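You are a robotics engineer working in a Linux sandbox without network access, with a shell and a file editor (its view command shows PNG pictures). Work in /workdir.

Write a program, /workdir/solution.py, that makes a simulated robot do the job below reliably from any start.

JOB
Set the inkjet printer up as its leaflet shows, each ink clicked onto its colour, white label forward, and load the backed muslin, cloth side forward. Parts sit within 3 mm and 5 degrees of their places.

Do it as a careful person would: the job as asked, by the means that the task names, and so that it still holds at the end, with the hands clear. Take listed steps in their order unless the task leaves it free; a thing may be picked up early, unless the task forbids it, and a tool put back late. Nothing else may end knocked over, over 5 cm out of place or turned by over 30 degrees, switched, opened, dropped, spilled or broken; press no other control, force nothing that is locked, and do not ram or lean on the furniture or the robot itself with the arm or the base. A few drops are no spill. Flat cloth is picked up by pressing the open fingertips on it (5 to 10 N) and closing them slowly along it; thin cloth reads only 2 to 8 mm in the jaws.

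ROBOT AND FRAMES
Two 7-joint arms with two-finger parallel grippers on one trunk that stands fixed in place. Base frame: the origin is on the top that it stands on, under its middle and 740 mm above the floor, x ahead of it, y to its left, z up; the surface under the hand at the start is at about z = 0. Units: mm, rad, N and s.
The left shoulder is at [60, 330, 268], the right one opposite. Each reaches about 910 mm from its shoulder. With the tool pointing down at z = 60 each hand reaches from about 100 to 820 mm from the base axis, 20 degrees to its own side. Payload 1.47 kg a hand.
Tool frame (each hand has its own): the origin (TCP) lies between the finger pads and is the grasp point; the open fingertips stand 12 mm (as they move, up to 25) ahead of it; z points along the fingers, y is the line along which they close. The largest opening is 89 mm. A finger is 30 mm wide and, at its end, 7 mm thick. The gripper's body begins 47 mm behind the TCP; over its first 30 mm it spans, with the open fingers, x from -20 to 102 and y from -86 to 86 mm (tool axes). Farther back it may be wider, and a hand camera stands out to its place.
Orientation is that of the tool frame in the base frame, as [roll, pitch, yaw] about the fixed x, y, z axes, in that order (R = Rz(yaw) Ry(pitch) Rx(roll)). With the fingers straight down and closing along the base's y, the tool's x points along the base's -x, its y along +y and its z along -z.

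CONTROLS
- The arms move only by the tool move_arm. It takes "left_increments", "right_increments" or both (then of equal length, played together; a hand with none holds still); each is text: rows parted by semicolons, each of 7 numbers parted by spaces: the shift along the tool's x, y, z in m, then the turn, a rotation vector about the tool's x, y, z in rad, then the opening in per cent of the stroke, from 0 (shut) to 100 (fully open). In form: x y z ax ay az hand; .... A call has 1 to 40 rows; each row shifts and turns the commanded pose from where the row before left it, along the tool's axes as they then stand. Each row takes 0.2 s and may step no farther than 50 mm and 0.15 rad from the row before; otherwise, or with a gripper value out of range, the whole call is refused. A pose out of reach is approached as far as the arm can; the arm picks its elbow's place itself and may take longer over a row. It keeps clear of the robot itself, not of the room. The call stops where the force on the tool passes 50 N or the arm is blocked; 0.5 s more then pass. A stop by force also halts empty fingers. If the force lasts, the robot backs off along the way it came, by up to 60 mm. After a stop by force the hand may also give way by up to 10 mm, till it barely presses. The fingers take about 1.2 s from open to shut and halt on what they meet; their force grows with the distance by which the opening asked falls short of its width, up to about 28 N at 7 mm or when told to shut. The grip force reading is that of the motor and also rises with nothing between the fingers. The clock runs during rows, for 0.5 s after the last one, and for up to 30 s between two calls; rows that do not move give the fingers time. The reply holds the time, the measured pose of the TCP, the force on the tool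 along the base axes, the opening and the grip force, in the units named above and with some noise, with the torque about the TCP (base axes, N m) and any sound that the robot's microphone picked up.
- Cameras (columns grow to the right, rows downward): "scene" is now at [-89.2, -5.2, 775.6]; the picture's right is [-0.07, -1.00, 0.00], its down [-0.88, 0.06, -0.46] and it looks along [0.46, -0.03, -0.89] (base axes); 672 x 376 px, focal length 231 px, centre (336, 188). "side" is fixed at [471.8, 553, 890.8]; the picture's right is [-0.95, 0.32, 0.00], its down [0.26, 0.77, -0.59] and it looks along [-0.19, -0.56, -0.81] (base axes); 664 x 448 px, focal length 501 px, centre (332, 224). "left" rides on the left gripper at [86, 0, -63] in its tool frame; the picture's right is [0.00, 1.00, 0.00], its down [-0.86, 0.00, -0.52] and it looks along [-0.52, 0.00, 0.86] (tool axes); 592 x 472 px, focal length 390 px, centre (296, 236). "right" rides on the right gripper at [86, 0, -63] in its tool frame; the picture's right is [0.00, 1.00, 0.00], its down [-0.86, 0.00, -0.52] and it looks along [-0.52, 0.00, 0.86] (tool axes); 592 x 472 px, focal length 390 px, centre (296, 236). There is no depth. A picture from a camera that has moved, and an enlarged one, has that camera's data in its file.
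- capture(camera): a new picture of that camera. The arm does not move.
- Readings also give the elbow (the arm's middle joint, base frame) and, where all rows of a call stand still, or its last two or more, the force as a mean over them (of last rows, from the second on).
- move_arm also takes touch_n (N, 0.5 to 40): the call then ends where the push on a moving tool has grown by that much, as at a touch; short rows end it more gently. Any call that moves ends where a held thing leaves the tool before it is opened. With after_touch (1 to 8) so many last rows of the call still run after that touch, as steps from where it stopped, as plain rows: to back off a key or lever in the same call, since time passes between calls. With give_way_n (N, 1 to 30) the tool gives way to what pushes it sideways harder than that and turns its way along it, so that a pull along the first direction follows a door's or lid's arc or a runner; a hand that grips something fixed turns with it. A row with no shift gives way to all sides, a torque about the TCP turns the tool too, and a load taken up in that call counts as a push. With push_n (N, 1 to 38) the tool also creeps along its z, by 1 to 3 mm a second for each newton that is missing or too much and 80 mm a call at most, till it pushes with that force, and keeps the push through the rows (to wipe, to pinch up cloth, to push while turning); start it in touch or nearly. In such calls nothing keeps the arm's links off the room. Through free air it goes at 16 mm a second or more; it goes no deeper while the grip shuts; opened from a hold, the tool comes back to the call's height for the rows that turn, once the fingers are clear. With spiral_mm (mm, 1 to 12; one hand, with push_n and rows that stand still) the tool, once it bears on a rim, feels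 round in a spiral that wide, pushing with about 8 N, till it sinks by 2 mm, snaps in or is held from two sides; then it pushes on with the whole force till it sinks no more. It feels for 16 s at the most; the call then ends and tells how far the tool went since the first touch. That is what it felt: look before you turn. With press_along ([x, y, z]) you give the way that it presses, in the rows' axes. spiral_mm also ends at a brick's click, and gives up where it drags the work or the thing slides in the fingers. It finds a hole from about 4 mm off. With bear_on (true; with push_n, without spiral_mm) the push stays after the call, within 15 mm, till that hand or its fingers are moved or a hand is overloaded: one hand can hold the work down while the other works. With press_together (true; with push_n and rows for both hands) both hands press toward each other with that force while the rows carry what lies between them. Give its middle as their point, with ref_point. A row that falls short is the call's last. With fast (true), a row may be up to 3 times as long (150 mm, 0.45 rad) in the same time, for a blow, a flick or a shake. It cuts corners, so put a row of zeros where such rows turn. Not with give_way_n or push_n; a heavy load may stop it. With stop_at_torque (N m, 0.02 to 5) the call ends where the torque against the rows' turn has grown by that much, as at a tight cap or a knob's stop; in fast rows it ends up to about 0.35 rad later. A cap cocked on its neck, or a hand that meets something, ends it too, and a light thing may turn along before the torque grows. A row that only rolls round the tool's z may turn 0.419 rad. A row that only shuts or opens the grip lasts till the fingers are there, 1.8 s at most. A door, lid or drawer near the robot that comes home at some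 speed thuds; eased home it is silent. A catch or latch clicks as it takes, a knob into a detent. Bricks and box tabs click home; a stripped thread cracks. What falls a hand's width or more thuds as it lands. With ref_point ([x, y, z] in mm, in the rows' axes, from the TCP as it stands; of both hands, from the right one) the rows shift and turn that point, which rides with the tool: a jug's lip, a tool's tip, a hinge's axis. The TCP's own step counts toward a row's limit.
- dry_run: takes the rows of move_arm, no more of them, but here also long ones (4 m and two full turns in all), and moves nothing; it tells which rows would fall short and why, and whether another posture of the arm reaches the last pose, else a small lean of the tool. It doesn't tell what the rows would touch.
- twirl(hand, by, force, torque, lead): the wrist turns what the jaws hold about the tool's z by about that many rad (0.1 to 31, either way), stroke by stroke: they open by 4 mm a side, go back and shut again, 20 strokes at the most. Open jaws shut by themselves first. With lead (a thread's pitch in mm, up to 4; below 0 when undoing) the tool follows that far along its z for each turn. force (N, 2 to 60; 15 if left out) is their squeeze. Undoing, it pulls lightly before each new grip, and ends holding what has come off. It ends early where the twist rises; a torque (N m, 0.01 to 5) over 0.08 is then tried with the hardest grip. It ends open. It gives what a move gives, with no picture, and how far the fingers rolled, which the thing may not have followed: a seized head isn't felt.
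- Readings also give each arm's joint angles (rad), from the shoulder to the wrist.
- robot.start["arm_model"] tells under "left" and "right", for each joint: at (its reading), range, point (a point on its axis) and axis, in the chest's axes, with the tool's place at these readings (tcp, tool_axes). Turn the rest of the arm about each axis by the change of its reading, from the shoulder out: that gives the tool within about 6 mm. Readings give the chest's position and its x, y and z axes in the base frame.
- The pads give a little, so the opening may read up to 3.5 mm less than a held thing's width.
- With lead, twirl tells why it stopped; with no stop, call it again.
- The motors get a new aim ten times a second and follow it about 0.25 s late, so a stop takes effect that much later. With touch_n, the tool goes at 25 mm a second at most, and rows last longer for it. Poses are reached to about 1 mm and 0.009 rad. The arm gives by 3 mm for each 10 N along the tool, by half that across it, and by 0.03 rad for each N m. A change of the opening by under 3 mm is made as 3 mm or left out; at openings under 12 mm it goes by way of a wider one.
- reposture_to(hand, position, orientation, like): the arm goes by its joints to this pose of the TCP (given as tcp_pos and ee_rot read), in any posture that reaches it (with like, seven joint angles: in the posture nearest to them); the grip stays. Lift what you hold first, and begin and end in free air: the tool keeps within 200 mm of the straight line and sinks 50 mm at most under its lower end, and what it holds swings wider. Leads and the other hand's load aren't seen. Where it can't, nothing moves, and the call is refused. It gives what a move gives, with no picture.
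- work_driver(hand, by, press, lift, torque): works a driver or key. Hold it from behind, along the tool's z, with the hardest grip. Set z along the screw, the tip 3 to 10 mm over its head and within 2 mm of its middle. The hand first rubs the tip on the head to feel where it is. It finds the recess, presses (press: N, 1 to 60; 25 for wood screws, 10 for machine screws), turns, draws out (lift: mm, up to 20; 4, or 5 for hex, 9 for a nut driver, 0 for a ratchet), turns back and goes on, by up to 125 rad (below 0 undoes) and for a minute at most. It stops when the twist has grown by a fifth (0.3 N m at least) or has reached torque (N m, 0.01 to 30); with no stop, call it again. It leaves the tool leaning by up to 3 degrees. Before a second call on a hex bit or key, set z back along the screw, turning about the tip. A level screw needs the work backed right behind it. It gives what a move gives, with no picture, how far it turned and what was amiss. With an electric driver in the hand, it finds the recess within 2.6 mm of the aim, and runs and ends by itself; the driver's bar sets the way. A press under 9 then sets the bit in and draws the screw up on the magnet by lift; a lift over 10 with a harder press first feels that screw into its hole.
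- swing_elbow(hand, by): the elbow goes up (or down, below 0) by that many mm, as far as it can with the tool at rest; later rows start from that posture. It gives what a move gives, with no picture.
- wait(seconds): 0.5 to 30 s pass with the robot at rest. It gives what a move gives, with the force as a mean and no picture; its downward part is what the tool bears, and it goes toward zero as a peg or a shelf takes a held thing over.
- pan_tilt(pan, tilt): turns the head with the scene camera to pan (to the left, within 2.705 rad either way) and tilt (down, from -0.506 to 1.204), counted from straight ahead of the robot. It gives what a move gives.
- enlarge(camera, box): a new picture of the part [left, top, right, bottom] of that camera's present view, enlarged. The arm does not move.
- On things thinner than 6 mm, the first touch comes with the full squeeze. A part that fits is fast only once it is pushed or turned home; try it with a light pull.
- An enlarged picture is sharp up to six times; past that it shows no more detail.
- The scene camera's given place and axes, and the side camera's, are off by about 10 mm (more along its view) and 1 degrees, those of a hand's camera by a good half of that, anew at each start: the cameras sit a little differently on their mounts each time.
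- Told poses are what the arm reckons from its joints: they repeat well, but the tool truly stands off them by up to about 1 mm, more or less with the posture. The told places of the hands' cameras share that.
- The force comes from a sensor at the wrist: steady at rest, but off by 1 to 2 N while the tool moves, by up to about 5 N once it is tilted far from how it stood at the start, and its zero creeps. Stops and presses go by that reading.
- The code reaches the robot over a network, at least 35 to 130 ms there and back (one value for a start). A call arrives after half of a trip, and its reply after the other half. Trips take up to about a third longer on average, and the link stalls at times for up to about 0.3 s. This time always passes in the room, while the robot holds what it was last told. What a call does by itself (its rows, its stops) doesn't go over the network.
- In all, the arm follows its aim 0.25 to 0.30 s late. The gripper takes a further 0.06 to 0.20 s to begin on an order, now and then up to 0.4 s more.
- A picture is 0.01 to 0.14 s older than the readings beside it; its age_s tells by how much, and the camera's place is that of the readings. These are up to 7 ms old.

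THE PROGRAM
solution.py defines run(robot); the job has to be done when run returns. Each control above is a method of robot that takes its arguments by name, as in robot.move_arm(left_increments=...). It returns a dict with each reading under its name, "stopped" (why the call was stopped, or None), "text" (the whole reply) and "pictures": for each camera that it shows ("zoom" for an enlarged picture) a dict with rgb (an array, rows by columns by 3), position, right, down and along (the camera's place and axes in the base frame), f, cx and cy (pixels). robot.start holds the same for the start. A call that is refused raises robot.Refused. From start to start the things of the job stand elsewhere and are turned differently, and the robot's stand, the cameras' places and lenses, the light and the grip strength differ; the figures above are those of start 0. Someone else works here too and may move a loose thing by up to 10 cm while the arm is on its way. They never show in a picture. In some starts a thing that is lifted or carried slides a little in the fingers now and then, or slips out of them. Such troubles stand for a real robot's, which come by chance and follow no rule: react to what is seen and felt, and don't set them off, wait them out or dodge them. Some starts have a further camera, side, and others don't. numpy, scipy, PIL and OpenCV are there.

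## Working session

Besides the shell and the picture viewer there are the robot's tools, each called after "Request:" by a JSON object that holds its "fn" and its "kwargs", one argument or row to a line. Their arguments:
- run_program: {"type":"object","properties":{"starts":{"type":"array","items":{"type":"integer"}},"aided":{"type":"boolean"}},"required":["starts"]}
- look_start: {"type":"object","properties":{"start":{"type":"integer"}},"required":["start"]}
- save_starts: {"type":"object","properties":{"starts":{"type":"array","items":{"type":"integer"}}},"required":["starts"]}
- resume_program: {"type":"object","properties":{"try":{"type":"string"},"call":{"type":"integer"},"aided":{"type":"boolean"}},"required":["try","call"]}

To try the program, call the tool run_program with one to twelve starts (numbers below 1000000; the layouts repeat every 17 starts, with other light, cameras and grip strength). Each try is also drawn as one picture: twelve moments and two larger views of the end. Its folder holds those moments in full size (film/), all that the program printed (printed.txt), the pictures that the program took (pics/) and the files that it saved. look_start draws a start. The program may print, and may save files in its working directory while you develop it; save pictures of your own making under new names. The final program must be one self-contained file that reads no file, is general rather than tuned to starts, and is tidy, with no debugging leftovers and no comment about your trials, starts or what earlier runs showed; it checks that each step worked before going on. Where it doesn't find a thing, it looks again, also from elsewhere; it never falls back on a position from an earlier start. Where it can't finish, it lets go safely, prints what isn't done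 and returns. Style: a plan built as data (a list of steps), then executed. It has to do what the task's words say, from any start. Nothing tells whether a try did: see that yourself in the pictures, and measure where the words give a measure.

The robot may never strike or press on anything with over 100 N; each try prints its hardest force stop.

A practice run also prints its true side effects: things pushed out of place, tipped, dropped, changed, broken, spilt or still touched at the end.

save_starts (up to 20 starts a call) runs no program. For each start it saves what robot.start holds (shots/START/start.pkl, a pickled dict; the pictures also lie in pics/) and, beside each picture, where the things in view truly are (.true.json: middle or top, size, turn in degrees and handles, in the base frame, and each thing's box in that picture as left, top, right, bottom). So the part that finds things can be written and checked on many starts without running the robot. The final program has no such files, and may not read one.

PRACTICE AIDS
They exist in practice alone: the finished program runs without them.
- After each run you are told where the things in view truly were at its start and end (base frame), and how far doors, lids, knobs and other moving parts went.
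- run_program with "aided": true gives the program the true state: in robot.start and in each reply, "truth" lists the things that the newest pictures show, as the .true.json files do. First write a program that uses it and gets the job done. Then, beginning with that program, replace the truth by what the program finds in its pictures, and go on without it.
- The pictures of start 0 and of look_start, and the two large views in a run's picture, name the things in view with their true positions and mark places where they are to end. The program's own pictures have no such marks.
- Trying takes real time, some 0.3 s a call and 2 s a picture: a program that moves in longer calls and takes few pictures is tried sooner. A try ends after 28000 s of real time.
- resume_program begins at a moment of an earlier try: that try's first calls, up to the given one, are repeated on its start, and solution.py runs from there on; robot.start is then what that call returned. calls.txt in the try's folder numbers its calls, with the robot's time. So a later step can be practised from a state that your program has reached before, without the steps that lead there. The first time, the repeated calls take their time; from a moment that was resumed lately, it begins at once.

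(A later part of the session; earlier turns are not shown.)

Request:
{"fn": "resume_program", "kwargs": {
  "try": "027_start32",
  "call": 379,
  "aided": true
}}

```text
start 32: the program ran to its end; ended at 566 s after 11 calls; force stops 0; side effects: none; picture: runs/028_start32/film.png
truly, at the start (base frame, mm): inkjet printer middle [291.0, -38.0, 48.0], turned -92.0 degrees; feed roller middle [390.0, -330.0, 22.0], turned -90.0 degrees; waste ink pad middle [320.0, -400.0, 28.0], turned -90.0 degrees; print head middle [320.0, -290.0, 17.0], turned -90.0 degrees; printer cover middle [227.0, 270.0, 16.0], turned -90.0 degrees; sheet support middle [390.0, 270.0, 59.0], turned -90.0 degrees; backed muslin sheet middle [342.0, 270.0, 80.0], turned -90.0 degrees; black ink cartridge middle [253.0, -260.0, 26.0], turned -90.0 degrees; grey ink cartridge middle [185.0, -260.0, 26.0], turned -90.0 degrees; blue ink cartridge middle [244.0, -352.0, 13.0], turned -47.0 degrees; pink ink cartridge middle [91.0, -445.0, 7.0], turned -144.0 degrees; yellow ink cartridge middle [226.0, -418.0, 13.0], turned 88.0 degrees; red ink cartridge middle [184.0, -501.0, 7.0], turned 91.0 degrees; green t-shirt middle [276.0, -612.0, 32.0], its own corners (two of the hem, then the upper outer ends) [[281.0, -691.0, 1.0], [272.0, -619.0, 1.0], [374.0, -563.0, 1.0], [199.0, -667.0, 1.0]], the middle of its top edge [298.0, -528.0, 5.0], 20% lying open; printer leaflet middle [559.0, -313.0, 133.0], turned -86.0 degrees
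truly, at the end (base frame, mm): inkjet printer middle [291.0, -38.0, 48.0], turned -92.0 degrees; feed roller middle [314.0, -39.0, 66.0], turned -92.0 degrees; waste ink pad middle [252.0, -108.0, 56.0], turned -92.0 degrees; print head middle [257.0, -2.0, 48.0], turned -92.0 degrees; printer cover middle [227.0, 270.0, 16.0], turned -90.0 degrees; sheet support middle [390.0, 270.0, 59.0], turned -90.0 degrees; backed muslin sheet middle [342.0, 270.0, 80.0], turned -90.0 degrees; black ink cartridge middle [259.0, 43.0, 62.0], turned -92.0 degrees; grey ink cartridge middle [184.0, -260.0, 26.0], turned -90.0 degrees; blue ink cartridge middle [243.0, -352.0, 13.0], turned -137.0 degrees; pink ink cartridge middle [91.0, -445.0, 7.0], turned -144.0 degrees; yellow ink cartridge middle [225.0, -418.0, 13.0], turned 178.0 degrees; red ink cartridge middle [184.0, -501.0, 7.0], turned 91.0 degrees; green t-shirt middle [276.0, -612.0, 32.0], its own corners (two of the hem, then the upper outer ends) [[281.0, -691.0, 1.0], [272.0, -619.0, 1.0], [374.0, -563.0, 1.0], [199.0, -667.0, 1.0]], the middle of its top edge [298.0, -528.0, 5.0], 20% lying open; ink tank board middle [284.0, -330.0, 15.0], turned -90.0 degrees
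dev limit
```

```bash
cd /workdir && cat runs/028_start32/dry.txt | cut -c1-600; rm dev/hook.py; grep -v "view\|marks\|STATE\|host" runs/027_start31/log.txt | sed -n '/waste pad None/,$p' | sed 's/ink cartridge/ink/' | cut -c1-130 | head -50
```

```text
pick right [ 194. -260.   41.] [-0.5   0.   -0.87] keys=['stopped', 'every row is in reach', 'truth', 'pictures']
   every row is in reach
goal right [125.  88.  35.] [-0.   -0.5  -0.87] keys=['stopped', 'right hand would fall short', 'truth', 'pictures']
   right hand would fall short: row 1 (row 1: the arm would meet the other arm; short by 54.0 mm and 0.192 rad; no clear posture reaches the last pose from here; it does with the tool turned by [0.0, 0.227, -0.14] rad about the base axes)
goalup right [125.  88. 105.] [-0.   -0.5  -0.87] keys=['stopped', 'right hand would fall short', 'truth', 'pictures']
   right hand would fall short: row 1 (row 1: the arm would meet the robot's body; short by 51.0 mm and 0.192 rad; no clear posture reaches the last pose from here; it does with the tool turned by [0.0, 0.227, -0.14] rad about the base axes)
direct right [ 186. -260.   63.] [ 0.  0. -1.] keys=['stopped', 'right hand would fall short', 'truth', 'pictures']
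   right hand would fall short: row 1 (row 1: the arm would meet the robot's body; short by 188.0 mm and 1.082 rad; no clear posture reaches the last pose from here; it does with the tool turned by [-0.192, -0.192, 0.0] rad about the base axes)
direct right [ 186. -260.   63.] [ 0.  0. -1.] keys=['stopped', 'right hand would fall short', 'truth', 'pictures']
   right hand would fall short: row 1 (row 1: joint 2, 4 at its end (1 is at the shoulder); short by 47.0 mm and 0.087 rad; another posture of the arm reaches the last pose)
direct left [ 186. -260.   63.] [ 0.  0. -1.] keys=['stopped', 'left hand would fall short', 'truth', 'pictures']
   left hand would fall short: row 1 (row 1: the arm would meet the robot's body; short by 202.0 mm and 0.576 rad; no clear posture reaches the last pose from here; it does with the tool turned by [-0.262, 0.0, 0.0] rad about the base axes)
direct left [ 186. -260.   63.] [ 0.  0. -1.] keys=['stopped', 'left hand would fall short', 'truth', 'pictures']
   left hand would fall short: row 1 (row 1: the arm would meet the other arm; short by 55.0 mm and 0.052 rad; no clear posture reaches the last pose from here; it does with the tool turned by [-0.262, 0.0, 0.0] rad about the base axes)
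trunk right [ 20.   0. 100.] [ 0.  0. -1.] keys=['stopped', 'right hand would fall short', 'truth', 'pictures']
   right hand would fall short: row 1 (row 1: the arm would meet the robot's body; short by 444.0 mm and 1.71 rad; no clear posture reaches the last pose from here; it does with the tool turned by [0.367, 0.367, 0.0] rad about the base axes)
far right [1200.    0.  100.] [ 0.  0. -1.] keys=['stopped', 'right hand would fall short', 'truth', 'pictures']
   right hand would fall short: row 1 (row 1: the arm is stretched; short by 535.0 mm and 1.117 rad; no clear posture reaches the last pose from here)
505 731s advance waste pad None 465.21 -28.00 70.01
505 731s PRINT waste pad: no grip fits the ink where it lies
532 768s spotted ink (216.0,42.7,47.1|93/88) 0.75 ~inkjet[-53.04 56.68 -0.91]
547 793s spotted ink (361.9,-39.0,80.1|159/4) 0.65 ~inkjet[ 92.94 -25.03 32.11]
601 869s spotted ink (264.3,-520.8,7.0|60/90) 0.91 ~red in[ 1.27 0.16 -0. ]
653 944s spotted ink (244.3,-62.0,115.1|69/0) 0.47 ~feed r[-16.68 -28. 49.14]
662 971s spotted ink (278.4,16.9,47.6|144/65) 0.46 ~inkjet[ 9.39 30.9 -0.39]
673 990s spotted ink (383.7,-543.8,14.0|-169/90) 0.45 ~green [ 57.7 68.23 -18.04]
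686 1009s advance waste pad None 465.21 -28.00 70.01
691 1014s hover waste pad (372.3,-392.8,28.0|89/0) 0.93 o84 right [ 0. -0. -1.] ~waste [0.31 0.17 0.01]
705 1033s hold waste pad (215.7,43.6,126.1|159/0) 0.84 o86 [-1.0 0.2 -0.1|0.0 -0.0 0.0] ~waste [ 0.7 -0.43 0.08]
711 1040s hold waste pad (216.5,44.8,81.9|159/0) 0.82 o88 [-0.4 0.1 0.2|-0.0 0.2 0.0] ~waste [ 0.55 -1.2 -0.1 ]
716 1050s insert (0, 0) -0.21 [-0.4 -0.4 0.1|0.1 0.2 -0.0] [-0.5, -0.3, -0.3]
728 1067s inspected waste pad (215.6,45.2,56.6|159/0) 0.94 ~waste [ 0.61 -0.83 0.6 ]
728 1067s advance waste pad None 0.37 0.60 0.01
728 1067s advance print head None 295.09 -31.00 110.06
732 1073s hover print head (374.7,-283.5,17.0|-91/0) 0.90 o91 left [-0. 0. -1.] ~print [ 0.67 -0.55 0.05]
746 1094s hold print head (316.1,5.1,118.2|158/0) 0.73 o93 [-1.0 0.9 0.4|-0.0 0.0 -0.1] ~print [ 0.08 -0.87 0.19]
752 1102s hold print head (314.4,5.6,67.8|159/0) 0.70 o95 [0.1 0.1 0.0|-0.0 0.1 -0.0] ~print [ 0.45 -1.42 0.82]
757 1111s insert (0, 0) 0.47 [0.2 0.2 0.8|0.1 -0.1 -0.2] [-0.5, -0.2, -0.1]
767 1124s inspected print head (315.2,5.7,49.7|159/0) 0.88 ~print [ 0.15 -0.32 1.67]
767 1124s advance print head None 0.39 1.67 0.36
780 1142s spotted ink (264.2,-521.0,7.0|-40/90) 0.73 ~red in[ 1.24 -0.04 -0. ]
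791 1155s spotted ink (418.5,-568.1,10.9|149/90) 0.54 ~green [ 92.46 43.93 -21.13]
806 1174s spotted ink (459.7,-433.4,16.0|90/90) 0.51 ~ink ta[ 120.66 -111.42 1.01]
816 1187s spotted ink (382.5,-541.2,16.9|54/90) 0.47 ~green [ 56.46 70.81 -15.05]
866 1250s spotted ink (286.0,16.6,62.0|6/90) 0.53 ~print [-28.99 10.56 14.04]
877 1279s inspected ink (284.9,16.5,58.7|6/90) 0.51 ~print [-30.06 10.5 10.69]
877 1279s advance black ink [0.26 0.25 0.25] 245.61 -36.00 109.05
881 1286s hover ink (308.2,-251.9,26.0|-92/0) 0.82 o113 left [ 0. 0. -1.] ~black [ 0.18 -0.94 0.01]
894 1306s hold ink (357.6,-10.8,142.2|159/1) 0.61 o116 [-0.7 0.1 -0.2|-1.1 0.0 0.0] ~black [ 0.61 -0.81 -0.78]
900 1313s hold ink (356.7,-10.7,86.6|159/0) 0.70 o119 [-0.2 0.1 0.1|0.2 0.0 0.0] ~black [ 0.69 -0.67 -0.43]
905 1320s insert (0, 0) 0.76 [0.4 -0.1 11.8|0.0 0.1 -0.1] [0.2, 0.7, 0.1]
906 1324s wedge -7.34 [-3.7, 6.9, 13.6] None
916 1339s top 4.57 [-0.2, -0.1, -0.3]
917 1345s EVENT move_arm None snap
917 1345s push -0.23 [1.8, -1.9, 34.7]
921 1352s top 0.37 [-0.2, 0.1, 0.3]
932 1368s inspected ink (357.1,-9.1,63.4|158/0) 0.86 ~black [ 1.1 -0.08 1.36]
932 1368s advance black ink [0.22 0.22 0.22] 1.53 1.36 0.50
932 1368s advance grey ink [0.58 0.57 0.96] 59.32 -3.31 120.10
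932 1368s advance blue ink [0.4 0.75 1. ] 292.13 -49.00 94.66
937 1379s hover ink (308.0,-289.5,13.0|-49/90) 0.79 o122 right [-0.51 0.7 -0.5 ] ~blue i[ 1.03 -0.48 0.01]
951 1398s hold ink (94.7,-625.7,87.9|30/2) 0.51 o123 [-0.8 -0.9 -1.5|-0.0 -2.4 -0.0] ~blue i[-1.33 -0.69 -0.08]
957 1409s down ink (95.2,-625.0,20.0|30/0) 0.07 ~blue i[-0.83 -1.96 0.04]
969 1428s inspected ink (95.7,-624.0,20.0|30/0) 0.93 ~blue i[0.69 0.02 0. ]
969 1428s advance blue ink [0.24 0.68 0.93] 666.68 -42.00 128.60
973 1433s hover ink (96.0,-623.8,20.0|30/0) 0.80 o126 right [ 0. 0. -1.] ~blue i[0.99 0.16 0.01]
987 1453s hold ink (324.4,1.6,142.8|159/0) 0.60 o129 [-0.6 0.1 0.2|0.2 0.0 0.0] ~blue i[ 0.39 -0.41 -0.25]
993 1460s hold ink (323.8,3.9,85.5|159/0) 0.60 o132 [-0.4 0.1 0.1|-0.0 0.0 0.0] ~blue i[ 0.78 -0.09 -0.52]
```

```bash
cd /workdir && grep -v "marks\|STATE\|host" runs/027_start31/log.txt | sed -n '1,/waste pad None/p' | sed 's/ink cartridge/ink/' | grep "spotted\|inspected\|advance\|PRINT" | cut -c1-120 | head -60; grep -v "marks\|STATE\|host" runs/027_start31/log.txt | sed -n '/^1037 /,$p' | sed 's/ink cartridge/ink/' | grep "spotted\|inspected\|advance\|PRINT\|EVENT" | cut -c1-120 | head -42
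```

```text
74 122s spotted (443.8,-324.6,22.3|-91/0) 0.72
74 122s spotted (375.1,-283.0,17.0|89/0) 0.74
74 122s spotted (372.4,-392.7,28.0|89/0) 0.92
74 122s spotted (272.3,-314.1,15.5|-91/0) 0.60
74 122s spotted (155.5,-410.7,7.0|-55/90) 0.91
74 122s spotted (234.6,-345.5,13.0|164/90) 0.91
74 122s spotted (264.3,-520.7,7.0|30/90) 0.91
74 122s spotted (242.6,-266.8,13.0|-72/90) 0.90
74 122s spotted (308.8,-251.4,26.0|88/0) 0.75
74 122s spotted (307.7,-289.0,13.0|-112/90) 0.74
111 207s inspected feed roller (443.7,-324.7,21.8|-91/0) 0.71 ~feed r[ 0.73 -0.67 -0.22]
117 214s inspected waste pad (372.3,-392.9,28.0|89/0) 0.96 ~waste [0.33 0.07 0. ]
123 221s inspected print head (375.1,-283.1,17.0|-91/0) 0.89 ~print [ 1.08 -0.09 0. ]
129 228s inspected ink (155.1,-410.8,7.0|-172/90) 0.92 ~grey i[0.12 0.2 0. ]
135 234s inspected ink (234.5,-345.5,13.0|-177/90) 0.90 ~pink i[ 0.48 -0.55 0. ]
155 257s spotted ink (264.3,-520.8,7.0|-84/90) 0.81 ~red in[ 1.28 0.21 -0. ]
166 269s spotted ink (373.0,-345.5,26.0|89/0) 0.46 ~ink ta[ 35.01 -23.54 11. ]
176 284s spotted ink (416.4,-568.6,16.1|85/90) 0.44 ~green [ 90.42 43.42 -15.91]
226 345s spotted ink (213.3,43.9,46.7|-144/90) 0.74 ~inkjet[-55.69 57.92 -1.25]
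243 381s inspected ink (212.9,43.4,45.9|14/90) 0.71 ~inkjet[-56.09 57.36 -2.12]
260 406s inspected ink (242.4,-266.9,13.0|148/90) 0.91 ~yellow[0.38 0.12 0. ]
266 415s inspected ink (308.8,-251.5,26.0|-92/0) 0.89 ~black [ 0.83 -0.52 0. ]
272 424s inspected ink (307.8,-289.2,13.0|-16/90) 0.88 ~blue i[ 0.79 -0.22 0. ]
288 444s spotted cover (405.6,-317.2,15.5|89/0) 0.56 ~feed r[-37.36 6.83 -6.5 ]
294 463s inspected cover (405.5,-313.5,15.5|89/0) 0.56 ~feed r[-37.48 10.5 -6.5 ]
335 515s spotted sheet support (383.3,266.4,57.2|-90/3) 0.48 ~backed[ -8.68 -3.59 -22.75]
467 676s advance feed roller None 341.89 -44.22 109.85
505 731s inspected feed roller (261.3,-34.6,65.8|159/0) 0.78 ~feed r[ 0.25 -0.56 -0.17]
505 731s advance feed roller None 0.64 -0.17 0.11
505 731s advance waste pad None 465.21 -28.00 70.01
1037 1536s inspected ink (322.6,2.4,63.2|159/0) 0.87 ~blue i[-0.44 -0.64 1.18]
1037 1536s advance blue ink [0.19 0.71 0.99] 1.93 1.18 0.11
1037 1536s advance pink ink [0.89 0.27 0.6 ] 363.19 -49.00 108.57
1037 1536s advance yellow ink [1.09 0.93 0.39] 287.77 -49.00 91.83
1037 1536s advance red ink [0.65 0.65 0.64] 450.10 -55.00 92.78
1037 1536s advance grey ink [0.58 0.57 0.96] 58.99 -3.31 120.03
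1037 1536s PRINT grey ink: no grip fits the ink where it lies
1064 1573s spotted ink (282.6,16.5,58.1|57/90) 0.64 ~print [-31.4 9.52 10.14]
1070 1584s spotted ink (369.2,-41.7,82.8|159/0) 0.58 ~black [ 13.25 -31.67 20.83]
1084 1604s spotted ink (243.9,68.0,92.0|69/0) 0.56 ~waste [28.91 21.97 35.96]
1134 1670s spotted ink (264.3,-520.8,7.0|16/90) 0.92 ~red in[ 1.27 0.17 -0. ]
1145 1686s spotted ink (440.5,294.2,32.5|4/0) 0.51 ~sheet [ 0.54 24.21 -26.53]
1156 1712s spotted ink (293.3,13.3,65.9|37/90) 0.48 ~print [-20.71 6.34 17.9 ]
1165 1727s inspected ink (292.9,14.1,57.7|122/92) 0.51 ~print [-21.14 7.13 9.73]
1165 1727s advance grey ink [0.65 0.65 0.64] 448.20 -55.00 92.78
1206 1811s inspected ink (95.7,-624.1,20.0|30/0) 0.91 ~grey i[ 0.71 -0.11 -0. ]
1206 1811s advance grey ink [0.62 0.63 0.67] 667.85 -42.00 128.79
1259 1894s EVENT move_arm stopped in row 29 (right hand): the force on the tool passed its limit at 50 N (the readings a
1269 1910s inspected ink (341.8,-2.1,64.0|159/0) 0.83 ~grey i[ 0.76 -0.13 1.02]
1269 1910s advance grey ink [0.61 0.63 0.67] 2.13 2.02 0.08
1269 1910s advance pink ink [0.89 0.27 0.6 ] 362.43 -49.00 108.59
1269 1910s advance yellow ink [1.09 0.93 0.39] 287.01 -49.00 91.83
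1269 1910s advance red ink [0.33 0.34 0.37] 21.62 -4.27 118.11
1269 1910s PRINT red ink: no grip fits the ink where it lies
1294 1953s spotted ink (292.1,14.4,63.1|-162/95) 0.57 ~print [-22.93 7.43 15.13]
1309 1981s spotted ink (249.2,-37.1,107.6|68/3) 0.57 ~feed r[-11.78 -3.1 41.59]
1318 1995s spotted ink (241.9,142.7,26.7|89/30) 0.54 ~waste [ 26.94 96.65 -29.27]
1369 2060s spotted ink (264.3,-520.8,7.0|86/90) 0.92 ~red in[ 1.31 0.17 -0. ]
1380 2076s spotted ink (229.1,74.6,57.2|70/6) 0.49 ~waste [14.11 28.63 1.17]
1391 2104s spotted ink (411.2,242.9,17.4|-2/90) 0.49 ~sheet [-28.83 -27.1 -41.61]
1439 2164s spotted ink (418.6,-567.9,10.8|-74/90) 0.47 ~green [ 92.61 44.07 -21.18]
1451 2196s spotted ink (383.8,-543.7,13.5|-59/90) 0.46 ~green [ 57.78 68.27 -18.49]
1470 2222s spotted ink (264.5,-520.9,7.0|-53/90) 0.72 ~red in[ 1.48 0.06 -0. ]
1481 2235s spotted ink (417.7,-567.5,11.2|175/86) 0.57 ~green [ 91.69 44.49 -20.84]
1495 2255s spotted ink (458.9,-433.5,13.9|110/92) 0.50 ~ink ta[ 119.87 -111.52 -1.08]
1504 2266s spotted ink (382.9,-541.9,15.5|-52/90) 0.49 ~green [ 56.91 70.06 -16.53]
1555 2333s spotted ink (403.5,280.3,26.0|2/0) 0.57 ~sheet [-42.54 8.28 -33. ]
1566 2361s spotted ink (450.1,307.8,30.6|1/31) 0.52 ~sheet [ 4.09 35.82 -28.37]
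1575 2373s spotted ink (461.8,302.4,14.9|-1/90) 0.49 ~sheet [ 15.77 30.39 -44.1 ]
1623 2428s spotted ink (284.2,13.1,62.0|126/90) 0.48 ~inkjet[15.18 27.07 14.01]
1641 2468s spotted ink (251.9,30.5,72.2|-179/90) 0.46 ~waste [ 36.91 -15.5 16.2 ]
1647 2474s PRINT red ink: the ink was not found
```

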